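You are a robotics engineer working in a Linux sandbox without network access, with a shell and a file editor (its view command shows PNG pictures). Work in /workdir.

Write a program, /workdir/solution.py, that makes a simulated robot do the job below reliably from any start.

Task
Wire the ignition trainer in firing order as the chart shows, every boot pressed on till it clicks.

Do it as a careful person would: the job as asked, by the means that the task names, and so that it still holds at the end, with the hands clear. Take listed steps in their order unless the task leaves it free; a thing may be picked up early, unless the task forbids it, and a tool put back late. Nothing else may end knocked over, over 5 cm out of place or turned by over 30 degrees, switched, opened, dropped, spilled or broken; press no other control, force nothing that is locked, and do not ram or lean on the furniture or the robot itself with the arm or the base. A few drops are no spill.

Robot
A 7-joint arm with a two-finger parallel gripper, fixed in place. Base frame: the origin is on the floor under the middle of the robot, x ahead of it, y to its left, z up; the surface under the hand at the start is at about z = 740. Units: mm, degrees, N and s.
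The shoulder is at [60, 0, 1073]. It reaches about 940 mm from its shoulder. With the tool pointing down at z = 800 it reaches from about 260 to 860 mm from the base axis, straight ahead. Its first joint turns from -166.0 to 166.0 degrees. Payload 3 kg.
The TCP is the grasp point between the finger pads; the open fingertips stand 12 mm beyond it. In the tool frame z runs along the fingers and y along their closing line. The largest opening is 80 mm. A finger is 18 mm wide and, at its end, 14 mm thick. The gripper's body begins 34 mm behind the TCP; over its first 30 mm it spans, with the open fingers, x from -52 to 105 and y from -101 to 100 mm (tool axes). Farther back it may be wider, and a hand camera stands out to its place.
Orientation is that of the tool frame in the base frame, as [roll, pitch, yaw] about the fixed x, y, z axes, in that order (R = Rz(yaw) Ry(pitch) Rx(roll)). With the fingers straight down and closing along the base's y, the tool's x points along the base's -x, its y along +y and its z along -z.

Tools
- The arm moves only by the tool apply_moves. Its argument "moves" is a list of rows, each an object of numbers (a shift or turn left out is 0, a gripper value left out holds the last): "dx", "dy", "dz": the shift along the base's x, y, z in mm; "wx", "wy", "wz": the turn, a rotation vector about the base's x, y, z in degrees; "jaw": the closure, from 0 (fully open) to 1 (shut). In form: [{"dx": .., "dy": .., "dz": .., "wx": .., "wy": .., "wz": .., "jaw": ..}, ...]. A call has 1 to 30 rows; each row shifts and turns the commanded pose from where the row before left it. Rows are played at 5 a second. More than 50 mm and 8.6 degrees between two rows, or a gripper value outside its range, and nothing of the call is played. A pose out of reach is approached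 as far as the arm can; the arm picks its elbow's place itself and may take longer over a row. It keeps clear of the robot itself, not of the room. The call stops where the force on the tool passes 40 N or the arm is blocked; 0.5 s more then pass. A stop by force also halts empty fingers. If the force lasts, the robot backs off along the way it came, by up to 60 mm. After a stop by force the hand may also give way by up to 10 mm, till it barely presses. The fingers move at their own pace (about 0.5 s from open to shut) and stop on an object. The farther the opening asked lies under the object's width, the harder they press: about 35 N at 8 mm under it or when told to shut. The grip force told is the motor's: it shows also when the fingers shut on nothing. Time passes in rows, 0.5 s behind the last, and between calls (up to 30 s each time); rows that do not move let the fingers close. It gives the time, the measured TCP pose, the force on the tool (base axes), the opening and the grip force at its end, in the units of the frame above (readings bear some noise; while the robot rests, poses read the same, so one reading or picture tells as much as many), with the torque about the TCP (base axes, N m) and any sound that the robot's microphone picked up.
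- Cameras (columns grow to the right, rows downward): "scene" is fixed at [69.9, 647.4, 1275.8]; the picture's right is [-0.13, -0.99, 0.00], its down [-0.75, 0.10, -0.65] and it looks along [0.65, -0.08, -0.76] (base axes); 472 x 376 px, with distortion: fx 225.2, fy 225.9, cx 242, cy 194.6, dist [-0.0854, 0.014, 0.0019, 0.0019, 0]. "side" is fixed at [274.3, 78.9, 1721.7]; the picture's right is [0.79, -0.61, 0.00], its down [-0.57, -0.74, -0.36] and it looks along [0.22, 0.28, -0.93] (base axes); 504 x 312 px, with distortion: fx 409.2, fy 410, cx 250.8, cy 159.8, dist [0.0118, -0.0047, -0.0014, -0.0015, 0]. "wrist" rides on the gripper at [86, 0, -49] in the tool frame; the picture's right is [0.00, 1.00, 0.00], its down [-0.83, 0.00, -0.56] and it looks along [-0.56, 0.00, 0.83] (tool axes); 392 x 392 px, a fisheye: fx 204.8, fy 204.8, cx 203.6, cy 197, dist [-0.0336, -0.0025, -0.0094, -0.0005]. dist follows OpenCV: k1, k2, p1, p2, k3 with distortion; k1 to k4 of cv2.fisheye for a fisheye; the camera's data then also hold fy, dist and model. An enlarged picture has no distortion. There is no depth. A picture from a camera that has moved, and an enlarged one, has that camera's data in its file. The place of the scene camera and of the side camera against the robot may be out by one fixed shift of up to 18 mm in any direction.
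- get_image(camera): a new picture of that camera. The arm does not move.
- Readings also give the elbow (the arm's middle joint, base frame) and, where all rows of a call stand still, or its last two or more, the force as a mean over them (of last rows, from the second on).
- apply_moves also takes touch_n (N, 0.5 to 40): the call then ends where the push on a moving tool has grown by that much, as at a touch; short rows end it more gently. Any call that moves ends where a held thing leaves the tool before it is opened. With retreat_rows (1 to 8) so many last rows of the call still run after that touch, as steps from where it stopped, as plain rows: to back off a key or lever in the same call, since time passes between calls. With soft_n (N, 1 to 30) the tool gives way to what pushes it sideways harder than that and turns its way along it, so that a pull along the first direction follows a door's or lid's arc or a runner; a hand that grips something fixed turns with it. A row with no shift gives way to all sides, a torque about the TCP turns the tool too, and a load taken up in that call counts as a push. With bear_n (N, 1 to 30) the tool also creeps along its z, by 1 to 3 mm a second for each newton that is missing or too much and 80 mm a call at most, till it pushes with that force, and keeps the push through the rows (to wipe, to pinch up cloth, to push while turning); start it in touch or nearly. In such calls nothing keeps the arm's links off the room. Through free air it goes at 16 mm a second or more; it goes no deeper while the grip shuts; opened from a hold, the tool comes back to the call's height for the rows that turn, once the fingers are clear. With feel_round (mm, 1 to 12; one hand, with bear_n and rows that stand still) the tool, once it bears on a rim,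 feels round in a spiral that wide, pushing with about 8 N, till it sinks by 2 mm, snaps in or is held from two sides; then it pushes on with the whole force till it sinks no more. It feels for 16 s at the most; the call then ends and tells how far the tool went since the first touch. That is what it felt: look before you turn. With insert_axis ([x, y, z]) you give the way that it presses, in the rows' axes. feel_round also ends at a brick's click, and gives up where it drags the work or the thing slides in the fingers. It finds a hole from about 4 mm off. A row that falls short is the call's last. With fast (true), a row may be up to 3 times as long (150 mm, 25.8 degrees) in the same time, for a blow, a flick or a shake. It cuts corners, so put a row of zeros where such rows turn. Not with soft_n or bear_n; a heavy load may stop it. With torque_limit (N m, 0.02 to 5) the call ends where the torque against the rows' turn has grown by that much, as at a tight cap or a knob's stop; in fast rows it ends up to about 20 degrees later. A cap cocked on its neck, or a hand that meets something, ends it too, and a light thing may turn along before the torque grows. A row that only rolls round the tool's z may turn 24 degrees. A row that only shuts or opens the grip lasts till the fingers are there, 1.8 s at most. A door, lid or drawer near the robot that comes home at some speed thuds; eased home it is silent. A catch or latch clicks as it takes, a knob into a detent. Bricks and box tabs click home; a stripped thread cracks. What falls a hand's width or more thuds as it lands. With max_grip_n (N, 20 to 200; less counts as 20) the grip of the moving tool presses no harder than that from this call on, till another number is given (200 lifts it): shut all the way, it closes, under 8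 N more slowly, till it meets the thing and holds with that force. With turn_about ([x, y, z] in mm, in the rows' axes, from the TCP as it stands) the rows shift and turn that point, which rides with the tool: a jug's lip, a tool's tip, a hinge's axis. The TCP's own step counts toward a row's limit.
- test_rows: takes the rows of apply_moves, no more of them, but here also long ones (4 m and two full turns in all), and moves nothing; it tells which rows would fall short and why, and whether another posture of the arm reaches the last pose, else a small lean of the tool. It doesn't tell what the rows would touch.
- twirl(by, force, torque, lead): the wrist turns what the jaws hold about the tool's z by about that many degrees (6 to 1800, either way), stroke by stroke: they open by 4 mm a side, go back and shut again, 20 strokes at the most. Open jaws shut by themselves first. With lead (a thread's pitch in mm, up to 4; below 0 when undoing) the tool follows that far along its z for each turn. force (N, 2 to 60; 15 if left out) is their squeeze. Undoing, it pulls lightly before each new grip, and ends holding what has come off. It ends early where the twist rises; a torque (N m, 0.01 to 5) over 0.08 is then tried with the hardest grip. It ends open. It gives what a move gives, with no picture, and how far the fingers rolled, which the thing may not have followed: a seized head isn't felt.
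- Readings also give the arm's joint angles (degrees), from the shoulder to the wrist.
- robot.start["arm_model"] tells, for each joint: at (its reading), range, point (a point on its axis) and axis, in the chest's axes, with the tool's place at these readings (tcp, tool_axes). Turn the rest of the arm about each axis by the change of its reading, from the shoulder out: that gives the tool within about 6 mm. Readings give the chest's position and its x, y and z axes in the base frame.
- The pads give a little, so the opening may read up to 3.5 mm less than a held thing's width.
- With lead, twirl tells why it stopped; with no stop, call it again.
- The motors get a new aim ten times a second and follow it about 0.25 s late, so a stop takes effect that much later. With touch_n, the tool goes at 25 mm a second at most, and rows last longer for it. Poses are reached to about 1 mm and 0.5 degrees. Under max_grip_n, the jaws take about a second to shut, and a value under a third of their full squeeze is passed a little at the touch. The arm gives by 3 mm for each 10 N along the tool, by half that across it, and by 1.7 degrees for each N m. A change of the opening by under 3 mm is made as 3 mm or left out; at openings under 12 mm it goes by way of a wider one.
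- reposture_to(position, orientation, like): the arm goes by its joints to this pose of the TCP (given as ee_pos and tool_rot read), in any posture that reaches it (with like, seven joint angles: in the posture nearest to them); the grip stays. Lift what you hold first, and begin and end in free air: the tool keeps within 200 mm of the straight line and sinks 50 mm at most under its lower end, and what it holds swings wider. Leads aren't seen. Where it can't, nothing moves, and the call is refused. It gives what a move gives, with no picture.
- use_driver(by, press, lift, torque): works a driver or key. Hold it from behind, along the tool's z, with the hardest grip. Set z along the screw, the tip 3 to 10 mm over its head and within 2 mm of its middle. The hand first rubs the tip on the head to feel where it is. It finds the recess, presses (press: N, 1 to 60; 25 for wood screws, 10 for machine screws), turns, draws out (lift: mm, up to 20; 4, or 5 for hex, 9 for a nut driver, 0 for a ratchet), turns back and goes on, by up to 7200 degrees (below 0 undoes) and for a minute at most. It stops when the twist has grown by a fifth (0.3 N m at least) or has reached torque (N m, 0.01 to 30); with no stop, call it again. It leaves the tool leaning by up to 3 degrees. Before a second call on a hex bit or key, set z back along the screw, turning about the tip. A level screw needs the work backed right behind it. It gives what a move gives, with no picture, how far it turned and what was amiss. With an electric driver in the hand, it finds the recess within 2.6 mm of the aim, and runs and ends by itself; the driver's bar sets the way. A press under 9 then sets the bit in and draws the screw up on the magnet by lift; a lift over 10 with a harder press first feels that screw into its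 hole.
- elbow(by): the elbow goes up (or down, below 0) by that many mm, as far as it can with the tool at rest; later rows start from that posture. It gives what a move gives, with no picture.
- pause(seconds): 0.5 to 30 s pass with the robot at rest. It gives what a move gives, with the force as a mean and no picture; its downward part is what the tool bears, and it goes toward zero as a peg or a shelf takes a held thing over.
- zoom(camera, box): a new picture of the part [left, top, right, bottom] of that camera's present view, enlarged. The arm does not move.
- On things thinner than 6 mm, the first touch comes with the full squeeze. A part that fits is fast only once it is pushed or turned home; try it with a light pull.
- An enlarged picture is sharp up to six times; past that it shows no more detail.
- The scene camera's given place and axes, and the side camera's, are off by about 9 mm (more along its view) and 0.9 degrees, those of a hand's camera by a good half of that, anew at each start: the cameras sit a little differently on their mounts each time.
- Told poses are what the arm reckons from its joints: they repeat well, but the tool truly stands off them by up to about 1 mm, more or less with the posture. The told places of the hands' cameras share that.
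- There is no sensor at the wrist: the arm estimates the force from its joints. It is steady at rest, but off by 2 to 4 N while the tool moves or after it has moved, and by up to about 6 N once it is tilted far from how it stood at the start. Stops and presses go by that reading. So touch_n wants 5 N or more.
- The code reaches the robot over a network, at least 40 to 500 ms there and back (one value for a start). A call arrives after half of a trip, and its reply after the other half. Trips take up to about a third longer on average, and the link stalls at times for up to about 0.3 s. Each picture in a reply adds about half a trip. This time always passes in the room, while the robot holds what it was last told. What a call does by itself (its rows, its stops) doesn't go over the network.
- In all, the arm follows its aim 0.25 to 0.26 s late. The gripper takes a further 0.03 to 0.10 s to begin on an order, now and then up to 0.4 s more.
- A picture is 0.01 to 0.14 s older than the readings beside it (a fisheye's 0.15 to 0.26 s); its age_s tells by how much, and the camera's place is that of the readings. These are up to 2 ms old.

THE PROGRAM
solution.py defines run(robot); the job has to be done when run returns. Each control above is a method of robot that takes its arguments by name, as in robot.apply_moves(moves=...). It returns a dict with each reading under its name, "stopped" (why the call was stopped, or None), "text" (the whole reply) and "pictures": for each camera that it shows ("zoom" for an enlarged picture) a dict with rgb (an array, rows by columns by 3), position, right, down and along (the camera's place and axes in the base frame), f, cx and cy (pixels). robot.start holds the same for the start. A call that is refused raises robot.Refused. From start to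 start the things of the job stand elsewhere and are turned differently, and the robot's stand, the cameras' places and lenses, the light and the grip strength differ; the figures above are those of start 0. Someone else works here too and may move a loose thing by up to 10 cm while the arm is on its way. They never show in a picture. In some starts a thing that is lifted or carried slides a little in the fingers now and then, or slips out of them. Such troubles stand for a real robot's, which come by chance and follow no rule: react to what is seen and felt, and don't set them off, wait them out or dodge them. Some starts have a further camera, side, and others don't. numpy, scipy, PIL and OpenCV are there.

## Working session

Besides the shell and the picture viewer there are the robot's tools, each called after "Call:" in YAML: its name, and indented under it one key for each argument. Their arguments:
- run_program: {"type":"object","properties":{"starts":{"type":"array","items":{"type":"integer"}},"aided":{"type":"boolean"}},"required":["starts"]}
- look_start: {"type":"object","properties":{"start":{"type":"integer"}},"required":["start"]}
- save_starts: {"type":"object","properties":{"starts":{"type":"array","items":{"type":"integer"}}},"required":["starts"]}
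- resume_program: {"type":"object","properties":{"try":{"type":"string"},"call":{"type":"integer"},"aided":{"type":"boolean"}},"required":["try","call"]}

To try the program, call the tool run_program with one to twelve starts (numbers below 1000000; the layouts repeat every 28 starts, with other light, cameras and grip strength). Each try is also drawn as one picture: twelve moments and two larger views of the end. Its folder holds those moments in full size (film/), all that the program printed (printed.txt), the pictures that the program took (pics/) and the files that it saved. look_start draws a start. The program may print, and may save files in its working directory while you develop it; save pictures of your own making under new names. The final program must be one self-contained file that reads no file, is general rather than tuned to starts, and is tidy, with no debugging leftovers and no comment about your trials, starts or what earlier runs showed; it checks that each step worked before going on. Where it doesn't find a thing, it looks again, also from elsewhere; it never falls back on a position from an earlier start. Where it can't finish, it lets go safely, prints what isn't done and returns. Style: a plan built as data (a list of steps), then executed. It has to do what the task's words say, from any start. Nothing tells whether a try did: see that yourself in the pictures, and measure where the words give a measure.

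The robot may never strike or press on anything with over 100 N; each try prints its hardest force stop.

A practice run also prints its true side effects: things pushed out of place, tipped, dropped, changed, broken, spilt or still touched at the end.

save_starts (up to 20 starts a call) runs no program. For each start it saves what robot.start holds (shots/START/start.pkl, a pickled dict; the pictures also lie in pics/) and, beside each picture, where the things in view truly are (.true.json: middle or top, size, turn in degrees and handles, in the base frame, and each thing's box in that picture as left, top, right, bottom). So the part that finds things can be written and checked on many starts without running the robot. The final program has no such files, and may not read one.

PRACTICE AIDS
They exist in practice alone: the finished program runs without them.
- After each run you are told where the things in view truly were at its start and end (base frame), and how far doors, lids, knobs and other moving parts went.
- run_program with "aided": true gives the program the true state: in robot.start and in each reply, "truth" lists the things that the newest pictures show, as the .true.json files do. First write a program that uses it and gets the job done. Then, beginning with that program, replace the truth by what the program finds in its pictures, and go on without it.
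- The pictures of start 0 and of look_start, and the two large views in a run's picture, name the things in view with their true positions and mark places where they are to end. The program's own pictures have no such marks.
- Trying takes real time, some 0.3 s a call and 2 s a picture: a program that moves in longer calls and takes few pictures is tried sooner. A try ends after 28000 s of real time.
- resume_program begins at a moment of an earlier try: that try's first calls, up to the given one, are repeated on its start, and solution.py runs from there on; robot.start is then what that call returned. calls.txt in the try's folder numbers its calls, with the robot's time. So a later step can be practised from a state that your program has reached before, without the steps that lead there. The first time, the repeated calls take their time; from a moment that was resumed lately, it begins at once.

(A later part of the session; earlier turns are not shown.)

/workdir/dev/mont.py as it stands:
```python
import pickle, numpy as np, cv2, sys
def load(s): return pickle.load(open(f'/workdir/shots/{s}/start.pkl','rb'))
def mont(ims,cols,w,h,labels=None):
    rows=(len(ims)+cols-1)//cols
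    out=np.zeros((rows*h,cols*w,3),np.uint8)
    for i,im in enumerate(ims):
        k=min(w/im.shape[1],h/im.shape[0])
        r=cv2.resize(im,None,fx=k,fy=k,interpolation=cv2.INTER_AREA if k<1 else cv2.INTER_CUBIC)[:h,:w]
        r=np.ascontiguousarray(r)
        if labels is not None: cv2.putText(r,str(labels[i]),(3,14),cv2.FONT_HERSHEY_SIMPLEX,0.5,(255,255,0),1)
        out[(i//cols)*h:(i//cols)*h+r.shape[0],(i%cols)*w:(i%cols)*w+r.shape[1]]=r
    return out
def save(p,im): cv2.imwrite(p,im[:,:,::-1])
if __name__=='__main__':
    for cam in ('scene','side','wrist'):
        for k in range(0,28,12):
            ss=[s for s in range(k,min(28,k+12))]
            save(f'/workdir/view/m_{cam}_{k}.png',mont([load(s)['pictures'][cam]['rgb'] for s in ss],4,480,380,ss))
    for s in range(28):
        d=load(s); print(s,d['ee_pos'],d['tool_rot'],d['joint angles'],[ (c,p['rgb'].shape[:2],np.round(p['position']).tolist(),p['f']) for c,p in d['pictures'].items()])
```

```bash
cd /workdir; cat src/d_trainer.py src/e_boots.py
```

```text
# ---------------------------------------------------------------- finding the trainer

def spot_green(views):
    """The middle of the largest green patch on the table, in the views' frame."""
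    xs, ys = np.arange(-100, 950, 10.0), np.arange(-900, 900, 10.0)
    points = grid(xs, ys, [6.0])
    green = sum(view.sample(is_green(view.rgb), points) for view in views)
    green = cv2.GaussianBlur((green * (norm(points) < 950)).reshape(len(xs), -1), (0, 0), 8)
    return points[green.argmax()] if green.max() > 0.08 else None


def fit_board(view, near):
    """Match the green board, the red cap and the plug block: (x, y, yaw) and the fit's merit."""
    flat = grid(np.arange(-195, 160, 10.0), np.arange(-70, 165, 10.0), [6.0])
    x, y = flat[:, 0], flat[:, 1]
    on_board = (abs(x + 20) < 160) & (abs(y - 45) < 100)
    on_cap, on_block = np.hypot(x, y) < 45, (abs(x + 20) < 140) & (abs(y - 115) < 27)
    points = flat + np.outer(66 * on_cap + 42 * on_block, UP)
    green_weight = np.where(on_board & ~on_cap & ~on_block, 1, -1)
    green, red = is_green(view.rgb), is_reddish(view.rgb)

    def score(poses):
        placed = points @ turn(np.outer(-poses[:, 2], UP)) + (poses * [1, 1, 0])[:, None]
        total = view.sample(green, placed) @ green_weight + 2 * view.sample(red, placed) @ on_cap
        return total / len(points)

    shifts = np.arange(-100, 101, 20.0)
    poses = grid(near[0] + shifts, near[1] + shifts, np.arange(0, 360, 15.0))
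    return climb(score, poses[score(poses).argmax()], [12, 12, 8])


def find_board(arm):
    """Set the arm's frame roughly on the trainer, and the camera's white on the plug block."""
    scene = arm.robot.start["pictures"]["scene"]["rgb"].shape
    for bearing in (None, 45, 0, 90, -45):
        if bearing is not None:
            arm.go(heading(bearing) * 400 + 330 * UP, tool_axes(bearing + 180))
        picture = arm.robot.zoom(camera="scene", box=[0, 0, scene[1], scene[0]])["pictures"]["zoom"]
        below = arm.view(arm.pos + arm.rot @ (CAMERA_AT + 300 * CAMERA_AXES[:, 2]), 450)
        near = spot_green([View(picture).place(arm.origin, arm.axes), below])
        if near is None:
            continue
        rot = tool_axes(azimuth_of(near) + 180, -15)
        arm.go(arm.aim(near, 380, rot), rot)
        view = arm.view(near, 250)
        (x, y, yaw), merit = fit_board(view, near)
        print("board", near, x, y, yaw, merit)
        if merit > 0.15:
            arm.origin, arm.axes = arm.origin + [x, y, 0], turn(UP * yaw)
            block = grid([-95, -85, -25, -15, 45, 55], [105, 115, 125], [48.0])
            view.place(arm.origin, arm.axes)
            arm.gain = 120 / np.median(view.sample(view.rgb, block, 120), 0)
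            return
    raise Trouble("the trainer was not found")


def brass_tops(view):
    """The towers' brass tops in a picture, as (tower index, pixel) pairs."""
    rgb = cv2.GaussianBlur(view.rgb, (0, 0), 1)
    r, g, b = np.moveaxis(rgb, 2, 0)
    brass = (g > 0.62 * r) & (g < 0.95 * r) & (b < 0.58 * g) & (r > 50)
    count, labels, stats, middles = cv2.connectedComponentsWithStats(brass.astype(np.uint8))
    radius = 3.5 * view.f / norm(view.at - TOWERS[-1])
    spots = []
    for label in range(1, count):
        if 0.8 < stats[label, cv2.CC_STAT_AREA] / radius ** 2 < 5:
            blob = (labels == label).astype(np.uint8)
            rim = cv2.dilate(blob, np.ones((9, 9))) > cv2.dilate(blob, np.ones((5, 5)))
            if np.median(g[rim]) < 0.75 * g[blob > 0].mean():
                spots.append(middles[label])
    if len(spots) < 4:
        return []
    offsets = np.array(spots)[None] - view.project(TOWERS)[:, None]
    misses = norm(offsets[None] - offsets.reshape(-1, 1, 1, 2))
    miss = misses[np.minimum(misses.min(2), 2 * radius).sum(1).argmin()]
    pairs = [(i, spots[row.argmin()]) for i, row in enumerate(miss) if row.min() < 2 * radius]
    return pairs if len(pairs) >= 4 else []


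def adjust(arm, sightings):
    """Fit the camera's error on the hand and the trainer's pose to the towers as seen."""
    origin, axes = arm.origin, arm.axes

    def misses(x):
        frame = origin + x[6:9], axes @ turn(UP * x[9])
        errors = [view.place(*frame, x[:6]).project(TOWERS[i]) - pixel for view, i, pixel in sightings]
        return np.r_[np.ravel(errors), x[:3] / 5, x[3:6] / 0.6, x[8] / 1.5]

    fit = least_squares(misses, np.zeros(10), loss="soft_l1")
    arm.mount, arm.origin, arm.axes = fit.x[:6], origin + fit.x[6:9], axes @ turn(UP * fit.x[9])
    return np.sqrt(np.mean(fit.fun[:-7] ** 2))


def calibrate(arm):
    """Look at the towers from several sides; set the exact frame and the camera's place."""
    sightings, cap = [], 98 * UP
    for azimuth, lean, camera in ((180, 0, (-110, 0, 165)), (270, -34, (-90, 0, 190)),
                                  (270, -34, (90, 0, 190)), (360, 0, (110, 0, 165)),
                                  (325, 40, (85, -60, 140)), (395, 35, (80, 55, 150))):
        rot = tool_axes(azimuth, lean)
        arm.go(cap + camera - rot @ CAMERA_AT, rot)
        view = arm.view(cap, 58)
        sightings += [(view, i, pixel) for i, pixel in brass_tops(view)]
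    if len(sightings) < 16:
        raise Trouble("the towers were not found")
    error = adjust(arm, sightings)
    print("calibrated", len(sightings), error, arm.mount.round(2), arm.origin.round(1), azimuth_of(arm.axes[:, 0]))
    if error > 3:
        raise Trouble("the towers' sightings disagree")


def find_chart(arm):
    """The middle of the chart's front edge and its turn: (x, y, yaw)."""
    arm.go(np.array([0, 20, 330.0]), tool_axes(270))
    view = arm.view(np.array([0, 280, 60.0]), 400)
    least, most = view.rgb.min(2), view.rgb.max(2)
    white = cv2.blur(((least > 85) & (least > 0.83 * most)).astype(np.float32), (3, 3))
    across, back = grid(np.arange(-245, 250, 10.0), np.arange(-35, 40, 10.0)).T
    points = np.c_[across, back, CHART_SLOPE * np.maximum(back, 0)]
    weight = np.where((abs(across) < CHART_WIDTH / 2) & (back > 0), 1, -1)

    def score(poses):
        placed = points @ turn(np.outer(-poses[:, 2], UP)) + (poses * [1, 1, 0])[:, None]
        return view.sample(white, placed) @ weight / np.sum(weight > 0)

    poses = grid(np.arange(-200, 201, 20.0), np.arange(190, 400, 15.0), np.arange(-40, 41, 8.0))
    pose, merit = climb(score, poses[score(poses).argmax()], [15, 10, 6])
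    print("chart", pose.round(), merit)
    return pose if merit > 0.3 else None


# ---------------------------------------------------------------- finding boots

LENGTH = {"short": 36.0, "long": 60.0}
RADIUS = {"short": 10.5, "long": 8.5}
TAPER, TAIL_RADIUS = 11.3, 5.0


class Boot(namedtuple("Boot", "kind colour tail axis merit")):
    """A boot: `tail` is where its cable leaves it, `axis` points to its mouth."""

    @property
    def mouth(self):
        return self.tail + LENGTH[self.kind] * self.axis

    @property
    def middle(self):
        return (self.tail + self.mouth) / 2

    @property
    def lying(self):
        return abs(self.axis[2]) < 0.25 and self.middle[2] < RADIUS[self.kind] + 4


def outline(kind, tails, axes, eye):
    """Points on the outlines of boots as seen from `eye`, and the outward directions there."""
    length, radius = LENGTH[kind], RADIUS[kind]
    tails, axes = tails[:, None], axes[:, None]
    mouths = tails + length * axes
    side = unit(np.cross(axes, tails - eye))
    away = np.cross(side, axes)
    gap = np.maximum(dot(tails - eye, away), 2 * radius)[..., None]

    stations = np.tile(np.r_[2, 5.5, 9, 13, np.linspace(22, length - 2, 5)], 2)[:, None]
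    signs = np.repeat([1, -1], 9)[:, None]
    radii = np.interp(stations, [0, TAPER], [TAIL_RADIUS, radius])
    slope = (stations < TAPER) * (radius - TAIL_RADIUS) / TAPER
    centres = tails + stations * axes
    sine = np.clip((slope * dot(centres - eye, axes)[..., None] - radii) / gap, -1, 1)
    radial = signs * np.sqrt(1 - sine ** 2) * side + sine * away
    flanks, flanks_out = centres + radii * radial, unit(radial - slope * axes)

    ray = unit(mouths - eye)
    along = dot(ray, axes)[..., None]
    arc = np.radians(np.linspace(35, 145, 7))[:, None]
    rim = mouths + radius * (np.cos(arc) * side - np.sign(along) * np.sin(arc) * away)
    rim_out = unit(abs(along) * np.cos(arc) * side + np.sin(arc) * unit(axes - along * ray))
    return np.concatenate([flanks, rim], 1), np.concatenate([flanks_out, rim_out], 1)


def boot_score(views, boot):
    """A function that rates poses (middles, axes) of a boot by its dark shape and its cable."""
    length, blur = LENGTH[boot.kind], 3.0
    layers = [cv2.GaussianBlur(view.rubber, (0, 0), 0.6 * blur * view.scale(boot.middle)) for view in views]

    def score(middles, axes):
        tails, total = middles - axes * length / 2, 0
        stub = tails[:, None] - np.array([[3], [7], [11]]) * axes[:, None]
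        core = tails[:, None] + np.linspace(8, length - 4, 5)[:, None] * axes[:, None]
        for view, layer in zip(views, layers):
            points, outward = outline(boot.kind, tails, axes, view.at)
            inner, outer = (view.sample(layer, points + way * outward, np.nan) for way in (-blur, blur))
            total = total + (0.6 * np.nan_to_num(inner - outer).mean(1)
                             + 0.2 * view.sample(layer, core).mean(1)
                             + 0.2 * view.sample(view.cable[boot.colour], stub).mean(1))
        rim = RADIUS[boot.kind] * np.sqrt(1 - np.minimum(axes[:, 2] ** 2, 1))
        lowest = tails[:, 2] + np.minimum(TAPER * axes[:, 2], length * axes[:, 2]) - rim
        return total / len(views) + 0.02 * np.minimum(lowest + 2, 0)

    return score


def nudged(boot, changes):
    """Middles and axes of a boot after changes of (shift, two tilts in radians)."""
    across = np.linalg.svd(boot.axis[None])[2][1:]
    return boot.middle + changes[:, :3], unit(boot.axis + changes[:, 3:] @ across)


def changed(boot, change, merit):
    (middle,), (axis,) = nudged(boot, change[None])
    return boot._replace(tail=middle - axis * LENGTH[boot.kind] / 2, axis=axis, merit=merit)


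def match_shape(views, boot):
    """Move a boot onto the dark shape near it."""
    score = boot_score(views, boot)
    return changed(boot, *climb(lambda x: score(*nudged(boot, x)), np.zeros(5), [4, 4, 4, 0.25, 0.25]))


def edges_near(view, boot, reach):
    """For each outline point the best edge within `reach`: its pixel, normal and strength."""
    (points,), (outward,) = outline(boot.kind, boot.tail[None], boot.axis[None], view.at)
    pixel = 1 / view.scale(boot.middle)
    offsets = np.linspace(-1, 1, 41) * max(reach, 1.5 * pixel)

    def along(image, extra):
        return view.sample(image, points[:, None] + (offsets[:, None] + extra) * outward[:, None], np.nan)

    step = norm(along(view.smooth, pixel) - along(view.smooth, -pixel))
    sides = (0.2 + 0.8 * along(view.rubber, -3 * pixel)) * (1 - 0.5 * along(view.rubber, 3 * pixel))
    strength = np.nan_to_num(step / (step + 20) * sides)
    found = points + offsets[strength.argmax(1), None] * outward
    return view.project(found), unit(view.project(found + outward) - view.project(found)), strength.max(1)


def match_edges(views, boot, leeway=(10, 0.5)):
    """Lay a boot's outline on the edges in the pictures; `leeway` is for its place and tilt."""
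    change, length = np.zeros(5), LENGTH[boot.kind]
    for reach in (3.5, 2.5, 1.5, 1.0, 0.6):
        edges = [edges_near(view, changed(boot, change, 0), reach) for view in views]

        def misses(x):
            middles, axes = nudged(boot, x[None])
            errors = [x / np.repeat(leeway, (3, 2))]
            for view, (pixels, normals, strengths) in zip(views, edges):
                points = outline(boot.kind, middles - axes * length / 2, axes, view.at)[0][0]
                errors.append(1.5 * strengths * dot(view.project(points) - pixels, normals))
            return np.concatenate(errors)

        change = least_squares(misses, change, loss="soft_l1", x_scale=[1, 1, 1, 0.05, 0.05], max_nfev=12).x
    return changed(boot, change, np.mean([strengths for _, _, strengths in edges]))


def find_boots(views, room, places, colour):
    """The boots on `colour` cables that the pictures show at any of these places."""
    depth, seen = np.zeros(len(places)), np.zeros(len(places))
    for view in views:
        inside = cv2.distanceTransform((view.rubber > 0.4).astype(np.uint8), cv2.DIST_L2, 3)
        depth += np.minimum(view.sample(inside, places) / view.scale(places), 6) / 6
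        seen += view.sees(places)
    depth = depth / np.maximum(seen, 2)
    places, depth = places[depth > 0.55], depth[depth > 0.55]
    free = room.clearance(places) > 3
    places, depth = places[free], depth[free]

    turns = np.arange(150)
    rise = (2 * turns + 1) / 150 - 1
    sphere = heading(137.5 * turns) * np.sqrt(1 - rise ** 2)[:, None] + np.outer(rise, UP)
    axes = np.tile(sphere, (5, 1))
    offsets = axes * np.repeat([-18, -9, 0, 9, 18], len(sphere))[:, None]
    boots = []
    for _ in range(14):
        if not len(places):
            break
        seed = places[depth.argmax()]
        showing, fits = [view for view in views if view.sees(seed)], []
        for kind in LENGTH:
            best = boot_score(showing, Boot(kind, colour, seed, UP, 0))(seed + offsets, axes).argmax()
            tail = seed + offsets[best] - axes[best] * LENGTH[kind] / 2
            fits.append(match_edges(showing, match_shape(showing, Boot(kind, colour, tail, axes[best], 0))))
        boot = max(fits, key=lambda fit: fit.merit)
        keep = norm(places - seed) > 16
        cable = np.mean([view.sample(view.cable[colour], boot.tail - np.outer([4, 8], boot.axis))
                         for view in showing])
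        if boot.merit > 0.25 and cable > 0.3 and room.clearance(np.array([boot.tail, boot.middle])).min() > 0:
            keep &= off_segment(places, boot.tail, boot.mouth) > 16
            boots.append(boot)
        places, depth = places[keep], depth[keep]
    boots.sort(key=lambda boot: -boot.merit)
    return [boot for i, boot in enumerate(boots)
            if all(off_segment(boot.middle, other.tail, other.mouth) > 12 for other in boots[:i])]
```

```bash
cd /workdir; cat src/f_room.py src/g_hand.py; cat dev/xc.py dev/x2.py dev/wrap.py dev/build.sh
```

```text
# ---------------------------------------------------------------- room for the hand

def box_points(x, y, z, pitch=11):
    """Points over the faces of a box."""
    spans = [np.linspace(a, b, int(abs(b - a) / pitch) + 2) for a, b in (x, y, z)]
    points = grid(*spans)
    return points[np.any((points == points.min(0)) | (points == points.max(0)), 1)]


HAND = np.vstack([box_points((-18, 18), (-100, 100), (-35, -60)),
                  box_points((-23, 23), (-100, 100), (-75, -105), 16),
                  box_points((-52, -28), (-13, 13), (-46, -84)),
                  box_points((79, 103), (-15, 15), (-39, -70)),
                  box_points((30, 75), (-8, 8), (-72, -92), 16),
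                  box_points((-42, 42), (-42, 42), (-115, -240), 22)])
FINGERS = np.vstack([box_points((-9, 9), (-26, 26), (12, -12), 9),
                     box_points((-10, 10), (-37, 37), (-23, -30), 12)])

# Upright cylinders (x, y, radius, top) and boxes (x, y, half length, half depth, top).
CYLINDERS = ([(0, 0, 53, 72), (-125, 10, 30, 84), (-125, 10, 11, 120)]
             + [(x, y, 9, z) for x, y, z in TOWERS]
             + [(x, y, r, z) for name, (x, y, _) in POSTS.items() if "plug" in name
                for r, z in ((12, 68), (6, 95))])
BOXES = [(0, 0, 2000, 2000, 0), (-20, 45, 160, 100, 6), (-20, 115, 140, 27, 48), (65, 0, 13, 20, 55)]


class Room:
    """The rigid things on the table."""

    def __init__(self, chart):
        self.chart, self.seated = chart, {}

    def clearance(self, points):
        x, y, z = np.moveaxis(points, -1, 0)
        boots = [(*boot.tail[:2], 11, boot.tail[2] + 5) for boot in self.seated.values()]
        gaps = [np.maximum(np.hypot(x - a, y - b) - r, z - top) for a, b, r, top in CYLINDERS + boots]
        gaps += [np.max([abs(x - a) - long, abs(y - b) - deep, z - top], 0)
                 for a, b, long, deep, top in BOXES]
        if self.chart is not None:
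            across, back, _ = np.moveaxis((points - self.chart * [1, 1, 0]) @ turn(UP * self.chart[2]), -1, 0)
            front = (z - CHART_SLOPE * back) / np.hypot(1, CHART_SLOPE)
            gaps.append(np.max([abs(across) - CHART_WIDTH / 2, front, z - CHART_HEIGHT], 0) - 6)
        return np.min(gaps, 0)

    def hand_gap(self, places, rot, parts=HAND):
        """The least clearance of the hand with the TCP at any of these places."""
        return self.clearance(np.reshape(places, (-1, 1, 3)) + parts @ rot.T).min()


# ---------------------------------------------------------------- taking and seating a boot

TRAVEL = 340.0       # TCP height that clears the leads' arches and the chart
PINCH = 16.0         # the cable is pinched this far behind the boot
STANDOFF = 45.0
OPENING = 24.0
DEPTH = {"short": 12.7, "long": 25.5}    # how far a seated boot's mouth is under the post's top

Grasp = namedtuple("Grasp", "pos rot side")


def travel(arm, pos, rot):
    """Go over the top of everything to a pose."""
    height = max(TRAVEL, pos[2])
    path = [(arm.pos * [1, 1, 0] + max(height, arm.pos[2]) * UP, arm.rot)] if arm.pos[2] < height - 20 else []
    arm.follow(path + [(pos * [1, 1, 0] + height * UP, rot), (pos, rot)])


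def grasp_from(room, boot, side, slant):
    """The pinch on a boot's cable from `side`, the fingers slanted toward the mouth."""
    side = unit(side - dot(side, boot.axis) * boot.axis)
    sine, cosine = np.sin(np.radians(slant)), np.cos(np.radians(slant))
    x, z = sine * boot.axis + cosine * side, cosine * boot.axis - sine * side
    rot, pinch = np.c_[x, np.cross(z, x), z], boot.tail - PINCH * boot.axis
    for shallow in np.arange(1.0, 9):
        if room.hand_gap(pinch + shallow * side, rot, FINGERS) > 0.5:
            return Grasp(pinch + shallow * side, rot, side)
    return None


def choose_grasp(arm, room, boot, wanted):
    """The clear, reachable pinch that comes most nearly from the direction `wanted`."""
    if boot.lying:
        boot = boot._replace(tail=np.r_[boot.tail[:2], RADIUS[boot.kind] + 0.5], axis=unit(boot.axis * [1, 1, 0]))
    first = unit(wanted - dot(wanted, boot.axis) * boot.axis)
    options = []
    for roll in range(0, 360, 10):
        for slant in (45, 52, 38):
            grasp = grasp_from(room, boot, turn(boot.axis * roll) @ first, slant)
            if grasp is None or grasp.rot[2, 2] > -0.3:
                continue
            ready = grasp.pos + STANDOFF * grasp.side
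            way = [grasp.pos, (grasp.pos + ready) / 2] + [ready + rise * UP for rise in (0, 25, 50, 100, 150)]
            gap = min(room.hand_gap(way, grasp.rot), room.hand_gap(way[1:], grasp.rot, FINGERS))
            if gap > 3:
                cost = angle(grasp.side, wanted) + 2 * abs(slant - 45) + 4 * max(0, 15 - gap)
                options.append((cost, grasp, gap, slant))
    for cost, grasp, gap, slant in sorted(options, key=lambda option: option[0]):
        if arm.posture(grasp.pos, grasp.rot)[1] > 8:
            print("  grasp", grasp.pos.round(), grasp.side.round(2), slant, round(gap))
            return grasp
    raise Trouble("no room to take the %s boot" % boot.kind)


def look_closely(arm, room, boot, grasp):
    """See the boot anew from both sides of the place where the hand waits."""
    ready, views = grasp.pos + STANDOFF * grasp.side, []
    for way in (-1, 1):
        places = [ready + way * shift * grasp.rot[:, 1] for shift in (30, 20, 10)]
        clear = [place for place in places if room.hand_gap(place, grasp.rot, np.r_[HAND, FINGERS]) > 5]
        arm.go((clear + [ready])[0], grasp.rot)
        views.append(arm.view(boot.middle, 60))
    around = np.arange(-45, 46, 3.0)
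    found = [other for other in find_boots(views, room, boot.middle + grid(around, around, around), boot.colour)
             if other.kind == boot.kind and norm(other.middle - boot.middle) < 45]
    if not found:
        raise Trouble("the %s boot is not where it was seen" % boot.kind)
    return min(found, key=lambda other: norm(other.middle - boot.middle))


def take(arm, room, boot, wanted):
    """Pinch a boot's cable; returns the boot in the tool's frame."""
    arm.open_to(OPENING)
    grasp = choose_grasp(arm, room, boot, wanted)
    travel(arm, grasp.pos + STANDOFF * grasp.side, grasp.rot)
    for _ in range(4):
        before, boot = boot, look_closely(arm, room, boot, grasp)
        print("  close", boot.middle.round(1), boot.axis.round(2), round(boot.merit, 2))
        grasp = choose_grasp(arm, room, boot, UP if boot.lying else grasp.side)
        arm.go(grasp.pos + STANDOFF * grasp.side, grasp.rot, step=20)
        if norm(boot.tail - before.tail) < 8 and angle(boot.axis, before.axis) < 15:
            break
    arm.go(grasp.pos + 8 * grasp.side, grasp.rot, step=15)
    arm.play(arm.rows([(grasp.pos, grasp.rot)], 3), touch_n=9)
    arm.open_to(0)
    print("  pinched", arm.opening, (arm.pos - grasp.pos).round(1), arm.force.round(1))
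    if not holding(arm):
        raise Trouble("the fingers missed the cable")
    return boot._replace(tail=(boot.tail - arm.pos) @ arm.rot, axis=boot.axis @ arm.rot)


def holding(arm):
    return 3 < arm.opening < 9


def in_world(arm, held):
    return held._replace(tail=arm.pos + arm.rot @ held.tail, axis=arm.rot @ held.axis)


def measure_held(arm, held):
    """See how the boot hangs in the fingers."""
    boot = in_world(arm, held)
    view = arm.view(boot.middle, 42)
    boot = match_edges([view], match_shape([view], boot))
    held = boot._replace(tail=(boot.tail - arm.pos) @ arm.rot, axis=boot.axis @ arm.rot)
    print("  held", held.tail.round(1), held.mouth.round(1), held.axis.round(2), round(held.merit, 2))
    return held


def upright(held, azimuth):
    """Tool axes that hang the held boot mouth down, the hand toward `azimuth`."""
    rot = tool_axes(azimuth, 45)
    return turn(swing(rot @ held.axis, -UP)) @ rot


def press(arm, held, top):
    """Push the boot straight down its post till it clicks."""
    for _ in range(24):
        mouth = in_world(arm, held).mouth
        down = 3.0 if arm.force[2] < 22 else 1.5
        side = np.clip((top - mouth) * [1, 1, 0], -1, 1)
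        arm.play([arm.row(side / 2 - down / 2 * UP)] * 2 + [{}] * 2)
        depth = top[2] - in_world(arm, held).mouth[2]
        print("   ", round(depth, 1), arm.force.round(1), arm.opening, arm.reply.get("heard", ""))
        if "snap" in str(arm.reply.get("heard")):
            return True
        if arm.reply["stopped"] or arm.force[2] > 33 or depth > DEPTH[held.kind] + 10:
            break
    return False


def let_go(arm):
    """Open a little and back the fingers off the cable."""
    arm.open_to(18)
    arm.go(arm.pos - 45 * arm.rot[:, 2], step=10)


SC=None
def shot(arm,tag,P=(-20,30,120),w=190):
    r=arm.robot; r.tag=tag
    for cam in ('scene','side'):
        if cam not in r.start['pictures']: continue
        p=r.start['pictures'][cam]; v=View(p).place(arm.origin,arm.axes); c=v.project(np.array(P,float)); h=w*v.scale(np.array(P,float)); H,W=p['rgb'].shape[:2]
        r.zoom(camera=cam,box=[float(max(0,c[0]-h)),float(max(0,c[1]-h*.8)),float(min(W,c[0]+h)),float(min(H,c[1]+h*.8))])
    r.tag=''
def truth(arm,tag):
    seen=set()
    for cam in ('scene','side'):
        if cam not in arm.robot.start['pictures']: continue
        for t in arm.robot.get_image(camera=cam).get('truth',[]):
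            c=(np.array(t['centre'])-arm.origin)@arm.axes
            if tuple(t['centre']) in seen or t['name']=='chart' or (abs(c[0])>180 and c[2]<13): continue
            seen.add(tuple(t['centre'])); print('   T',tag,t['name'],c.round().tolist(),t.get('tilt',''),round(t['top_z']-740) if 'top_z' in t else '')
def look(arm,c,azs,reach):
    V=[]; home=azimuth_of(-arm.origin@arm.axes-c)
    for az in azs:
        rot=tool_axes(home+az); pos=arm.aim(c,(370-c[2])/0.828,rot)
        if arm.posture(pos,rot)[1]>5: travel(arm,pos,rot); V.append(arm.view(c,reach))
    return V
def survey(arm,c,colour,half=(140,260)):
    c=np.array(c,float); V=look(arm,c,(-50,50),250)
    B=find_boots(V,ROOM,c*[1,1,0]+grid(np.arange(-half[0],half[0],4.),np.arange(-half[1],half[1],4.),[10.]),colour)
    for b in B: print('  seen',b.kind,b.middle.round(),b.axis.round(2),round(b.merit,2))
    return B
def around(arm,c,colour):
    c=np.array(c,float); arm.robot.tag='around'; V=look(arm,c,(-60,20,100),140); arm.robot.tag=''
    B=find_boots(V,ROOM,c*[1,1,0]+grid(np.arange(-130,130,4.),np.arange(-130,130,4.),np.arange(10,150,4.)),colour)
    for b in B: print('  seen',b.kind,b.middle.round(),b.axis.round(2),round(b.merit,2))
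    return B
def seat(arm,room,held,post,az,via):
    top=POSTS[post]
    def at(mouth,a): 
        rot=upright(held,a); return np.array(mouth,float)-rot@held.mouth,rot
    for m,a in via: arm.follow([at(m,a)],step=25)
    arm.robot.tag='held'; held=measure_held(arm,held)
    arm.follow([at(top+40*UP,az),at(top+12*UP,az)],step=15); held=measure_held(arm,held); arm.robot.tag=''
    print('  joints',arm.joints.round(),'gap',room.hand_gap(at(top-DEPTH[held.kind]*UP,az)[0],arm.rot).round())
    arm.follow([at(top+3*UP,az)],step=3); shot(arm,'hover '+post)
    ok=press(arm,held,top); print(post,ok)
    room.seated[post]=Boot(held.kind,held.colour,top+(LENGTH[held.kind]-DEPTH[held.kind])*UP,-UP,1)
    let_go(arm); arm.go(arm.pos*[1,1,0]+TRAVEL*UP); shot(arm,'done '+post); truth(arm,post)
def begin(robot):
    np.set_printoptions(suppress=True)
    arm=Arm(robot); arm.open_to(80)
    find_board(arm); robot.tag='cal'; calibrate(arm); robot.tag=''
    global ROOM; ROOM=Room(find_chart(arm)); return arm,ROOM
def run(robot):
    arm,room=begin(robot)
    B=survey(arm,(-280,50,0),'red'); b=min([b for b in B if b.kind=='short'],key=lambda b:b.middle[1])
    held=take(arm,room,b,UP); arm.go(arm.pos+300*UP)
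    seat(arm,room,held,'tower 1',360,[((-260,-60,330),360),((-26,-120,330),360),((-26,-100,140),360)])
    B=around(arm,(-26,-90,50),'red'); b=[b for b in B if b.kind=='long' and b.axis[2]<-0.3][0]
    held=take(arm,room,b,heading(330)+UP); shot(arm,'second'); arm.go(arm.pos+80*UP); shot(arm,'second')
    seat(arm,room,held,'plug 1',380,[((60,-90,140),360),((90,20,140),380),((20,100,140),380),((-80,110,140),380)])
# ---- dev wrapper
import pickle, traceback, time
class _Log:
    def __init__(s,robot): s._r=robot; s.start=robot.start; s.Refused=robot.Refused; s.log=[('start',{},robot.start,'')]; s.tag=''
    def __getattr__(s,n):
        f=getattr(s._r,n)
        def call(**k):
            r=f(**k); s.log.append((n,k,r,s.tag)); return r
        return call
_run=run
def run(robot):
    global LOG
    LOG=_Log(robot); t0=time.process_time()
    try: _run(LOG)
    except Exception: traceback.print_exc(file=__import__('sys').stdout)
    finally:
        print('cpu',round(time.process_time()-t0),'calls',len(LOG.log))
        pickle.dump(LOG.log,open('log.pkl','wb'))
#!/bin/bash
# build.sh [extra.py] : dev build ; build.sh final : clean build
cd /workdir
cat src/[a-z]_*.py > dev/lib.py
if [ "$1" = final ]; then cp dev/lib.py solution.py; else cat dev/lib.py $@ dev/wrap.py > solution.py; fi
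python -c "import ast;ast.parse(open('/workdir/solution.py').read())"
```

```bash
cd /workdir; dev/build.sh dev/xc.py dev/x2.py; cat dev/show.py dev/replay.py dev/tail.py dev/t1.py
```

```text
from mont import *
import sys,re,glob
def logs(run):
    return [(d.split('/')[-1],pickle.load(open(d+'/log.pkl','rb'))) for r in run.split(',') for d in sorted(glob.glob(f'/workdir/runs/{r}*'))]
def pics(run,pat='.'):
    return [(f'{n[:3]}.{i} {t}',r['pictures']['zoom']['rgb']) for n,L in logs(run) for i,(c,k,r,t) in enumerate(L) if c=='zoom' and re.search(pat,f'{i} {t} {k["camera"]}')]
if __name__=='__main__':
    run=sys.argv[1]; pat=sys.argv[2] if len(sys.argv)>2 else '.'; cols=int(sys.argv[3]) if len(sys.argv)>3 else 4; w=int(sys.argv[4]) if len(sys.argv)>4 else 400
    P=pics(run,pat); print(len(P))
    if len(sys.argv)>5: P=eval('P['+sys.argv[5]+']')
    save('/workdir/view/a.png',mont([p[1] for p in P],cols,w,w,[p[0] for p in P]))
from show import *
import lib; from lib import *
np.set_printoptions(suppress=True,linewidth=200,precision=2)
class Fake:
    """replays a log, call by call"""
    class Refused(Exception): pass
    def __init__(s,L): s.L=L; s.i=0; s.start=L[0][2]
    def _next(s):
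        j=s.i+1
        while s.L[j][0]!='zoom': j+=1
        return j
    def zoom(s,**k): s.i=s._next(); return s.L[s.i][2]
    def pause(s,**k):
        j=s._next()
        while 'ee_pos' not in s.L[j][2]: j-=1
        return s.L[j][2]
Arm.follow=lambda *a,**k:None
def views(L,arm,pat='.'):
    out=[]; last=L[0][2]
    for i,(c,k,r,t) in enumerate(L):
        if 'ee_pos' in r: last=r
        if c=='zoom' and k['camera']=='wrist' and re.search(pat,f'{i} {t}'):
            arm.reply=last; v=arm.as_view(r['pictures']['zoom']); v.i=i; v.hand=(arm.pos,arm.rot,arm.opening); out.append(v)
    return out
def setup(L):
    import io,contextlib
    arm=Arm(Fake(L))
    with contextlib.redirect_stdout(io.StringIO()): find_board(arm); calibrate(arm)
    return arm
def u8(im): return np.clip(im,0,255).astype(np.uint8)
def draw(v,boots,k=1):
    im=cv2.resize(u8(v.rgb*1.3),None,fx=k,fy=k,interpolation=cv2.INTER_CUBIC)
    for b in boots:
        P,_=outline(b.kind,b.tail[None],b.axis[None],v.at)
        for p in v.project(P[0]): cv2.circle(im,tuple((((p+.5)*k-.5)*16).astype(int)),16,(0,255,0) if b.kind=='short' else (0,255,255),-1,shift=4)
    return im
def tr(n):
    import json
    return [t for t in json.load(open(f'/workdir/shots/{int(n.split("start")[1])%28}/pics/000_scene.true.json'))['things'] if 'boot' in t['name']]
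from show import *
n,L=logs(sys.argv[1])[0]
a=int(sys.argv[2]); b=int(sys.argv[3]) if len(sys.argv)>3 else None
for i,(c,k,r,t) in list(enumerate(L))[a:b]:
    if c=='apply_moves': print(i,len(k['moves']),{x:round(sum(m.get(x,0) for m in k['moves'])) for x in ('dx','dy','dz','wx','wy','wz')},r['t'],r['ee_pos'],r['tool_rot'],np.round(r['joint angles']).astype(int).tolist(),r['ft_force'],r['grip_width'],r['stopped'] or '',r.get('heard',''),[x for x in r if x not in('stopped','text','t','ee_pos','tool_rot','ft_force','wrist_torque','grip_width','grasp_force','joint angles','elbow','chest position','chest axes','truth','pictures','mean force','heard')])
    else: print(i,c,t)
from replay import *
room=Room(None); ims=[]
n,L=logs('018')[0]; arm=setup(L); V=views(L,arm)[-4:]
around=np.arange(-45,46,3.)
for W in (V[:2],V[2:]):
    B=find_boots(W,room,np.array([-258,-2,10])+grid(around,around,around),'red'); print(B)
import time
for n,L in logs('014,016'):
    arm=setup(L)
    V=views(L,arm,'tab') or views(L,arm)[-2:]; T=[(t['name'][:-5],(np.array(t['centre'])-arm.origin)@arm.axes) for t in tr(n)]
    for W,xs in ((V[:2],np.arange(-450,-180,4.)),(V[3:],np.arange(140,400,4.))):
        if not W: continue
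        t0=time.time(); B=find_boots(W,room,grid(xs,np.arange(-200,320,4.),[10.]),'red')
        for b in B:
            k,t=min(T,key=lambda t:norm(b.middle-t[1])); print(b.kind,'' if k==b.kind else 'WRONG',b.axis[2].round(2),round(b.merit,2),(b.middle-t).round(1),end=' | ')
        print(round(time.time()-t0,1))
```

Call:
run_program:
  starts: [0]
  aided: true

```text
start 0: the program ran to its end; ended at 130 s after 90 calls; force stops 0; side effects: ht lead1 is still touched; picture: runs/019_start0/film.png
truly, at the start (base frame, mm): plug lead middle [172.0, 555.0, 745.0]; long boot middle [251.0, 469.0, 749.0], turned 66.0 degrees; short boot middle [281.0, 548.0, 751.0], turned -151.0 degrees; plug lead middle [622.0, 78.0, 745.0]; long boot middle [514.0, 123.0, 749.0], turned -157.0 degrees; short boot middle [578.0, 178.0, 751.0], turned 53.0 degrees; plug lead middle [257.0, 671.0, 745.0]; long boot middle [345.0, 593.0, 749.0], turned 72.0 degrees; short boot middle [366.0, 675.0, 751.0], turned -145.0 degrees; plug lead middle [736.0, 163.0, 745.0]; long boot middle [623.0, 195.0, 749.0], turned -150.0 degrees; short boot middle [680.0, 257.0, 751.0], turned 60.0 degrees; coil lead middle [349.0, 378.0, 804.0]; short boot middle [415.0, 250.0, 751.0], turned -144.0 degrees
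truly, at the end (base frame, mm): plug lead middle [533.0, 366.0, 898.0]; long boot middle [541.0, 372.0, 778.0], turned 86.0 degrees; short boot middle [429.0, 367.0, 843.0], turned 99.0 degrees; plug lead middle [622.0, 78.0, 745.0]; long boot middle [514.0, 123.0, 749.0], turned -157.0 degrees; short boot middle [578.0, 178.0, 751.0], turned 53.0 degrees; plug lead middle [257.0, 671.0, 745.0]; long boot middle [345.0, 593.0, 749.0], turned 72.0 degrees; short boot middle [366.0, 675.0, 751.0], turned -145.0 degrees; plug lead middle [736.0, 163.0, 745.0]; long boot middle [623.0, 195.0, 749.0], turned -150.0 degrees; short boot middle [680.0, 257.0, 751.0], turned 60.0 degrees; coil lead middle [349.0, 378.0, 804.0]; short boot middle [415.0, 250.0, 751.0], turned -144.0 degrees; chart middle [703.0, 590.0, 873.0], turned -47.0 degrees
board [420. 450.   6.] 466.35814032246367 373.041842398167 314.28007982175933 0.4221666124131944
calibrated 24 0.4083466977747167 [ 3.34 -1.71 -2.98 -0.34  0.15  0.23] [464.8 366.7 740.3] -45.00668817091691
chart [  9. 227.  -2.] 0.7668909190355667
  seen long [-245.   75.    9.] [ 0.9   0.44 -0.03] 0.72
  seen short [-288.  148.   10.] [ 0.87  0.49 -0.1 ] 0.71
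  seen long [-224.  -79.    9.] [0.95 0.32 0.04] 0.69
  seen short [-259.   -3.   10.] [0.95 0.29 0.08] 0.67
  grasp [-291.  -13.   16.] [0. 0. 1.] 45 12
  close [-258.4   -2.7    8.9] [0.95 0.32 0.03] 0.58
  grasp [-291.  -14.   16.] [0. 0. 1.] 45 12
  pinched 5.7 [ 0.6 -0.2  0.5] [-1.1 -1.   1.3]
  held [ 5.  -0.4 16.2] [33.9 -3.6 37.4] [ 0.8  -0.09  0.59] 0.77
  held [ 5.2  0.5 15.9] [34.6  2.2 36.6] [0.82 0.05 0.57] 0.76
  joints [  29.   23.    0.  120.   52.   72. -137.] gap 16.0
    -0.6 [ 0.7 -1.1  3.8] 5.7 
    2.6 [ 1.6 -0.9  3.2] 5.7 
    5.3 [ 1.  -1.1  6.3] 5.7 
    6.8 [ 1.4 -1.4  9.5] 5.7 
    7.9 [ 1.5 -1.8 13.2] 5.7 
    9.5 [ 1.7 -1.1 16.7] 5.7 
    10.4 [ 2.5 -1.2 20.4] 5.7 
    14.2 [ 2.2 -0.8 19.3] 5.7 snap
tower 1 True
   T tower 1 plug lead [20.0, 28.0, 172.0]  242
   T tower 1 long boot [37.0, 47.0, 39.0] 7 
   T tower 1 short boot [-25.0, -25.0, 103.0] 2 
   T tower 1 coil lead [-90.0, -74.0, 64.0]  148
   T tower 1 short boot [47.0, -118.0, 11.0] 90 
  seen long [ 74.  42. 109.] [ 0.07  0.81 -0.58] 0.33
  seen long [-53.  -3. 112.] [-0.72  0.4  -0.57] 0.31
  grasp [ 71.   5. 136.] [0.18 0.56 0.81] 45 41
Traceback (most recent call last):
  File "solution.py", line 877, in run
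    try: _run(LOG)
         ~~~~^^^^^
  File "solution.py", line 862, in run
    held=take(arm,room,b,heading(330)+UP); shot(arm,'second'); arm.go(arm.pos+80*UP); shot(arm,'second')
  File "solution.py", line 746, in take
    before, boot = boot, look_closely(arm, room, boot, grasp)
                         ~~~~~~~~~~~~^^^^^^^^^^^^^^^^^^^^^^^^
  File "solution.py", line 736, in look_closely
    raise Trouble("the %s boot is not where it was seen" % boot.kind)
<run_path>.Trouble: the long boot is not where it was seen
cpu 10 calls 91
```

```bash
cd /workdir/dev; python show.py 019 'held|hover|done|around' 4 420
```

```text
9
```

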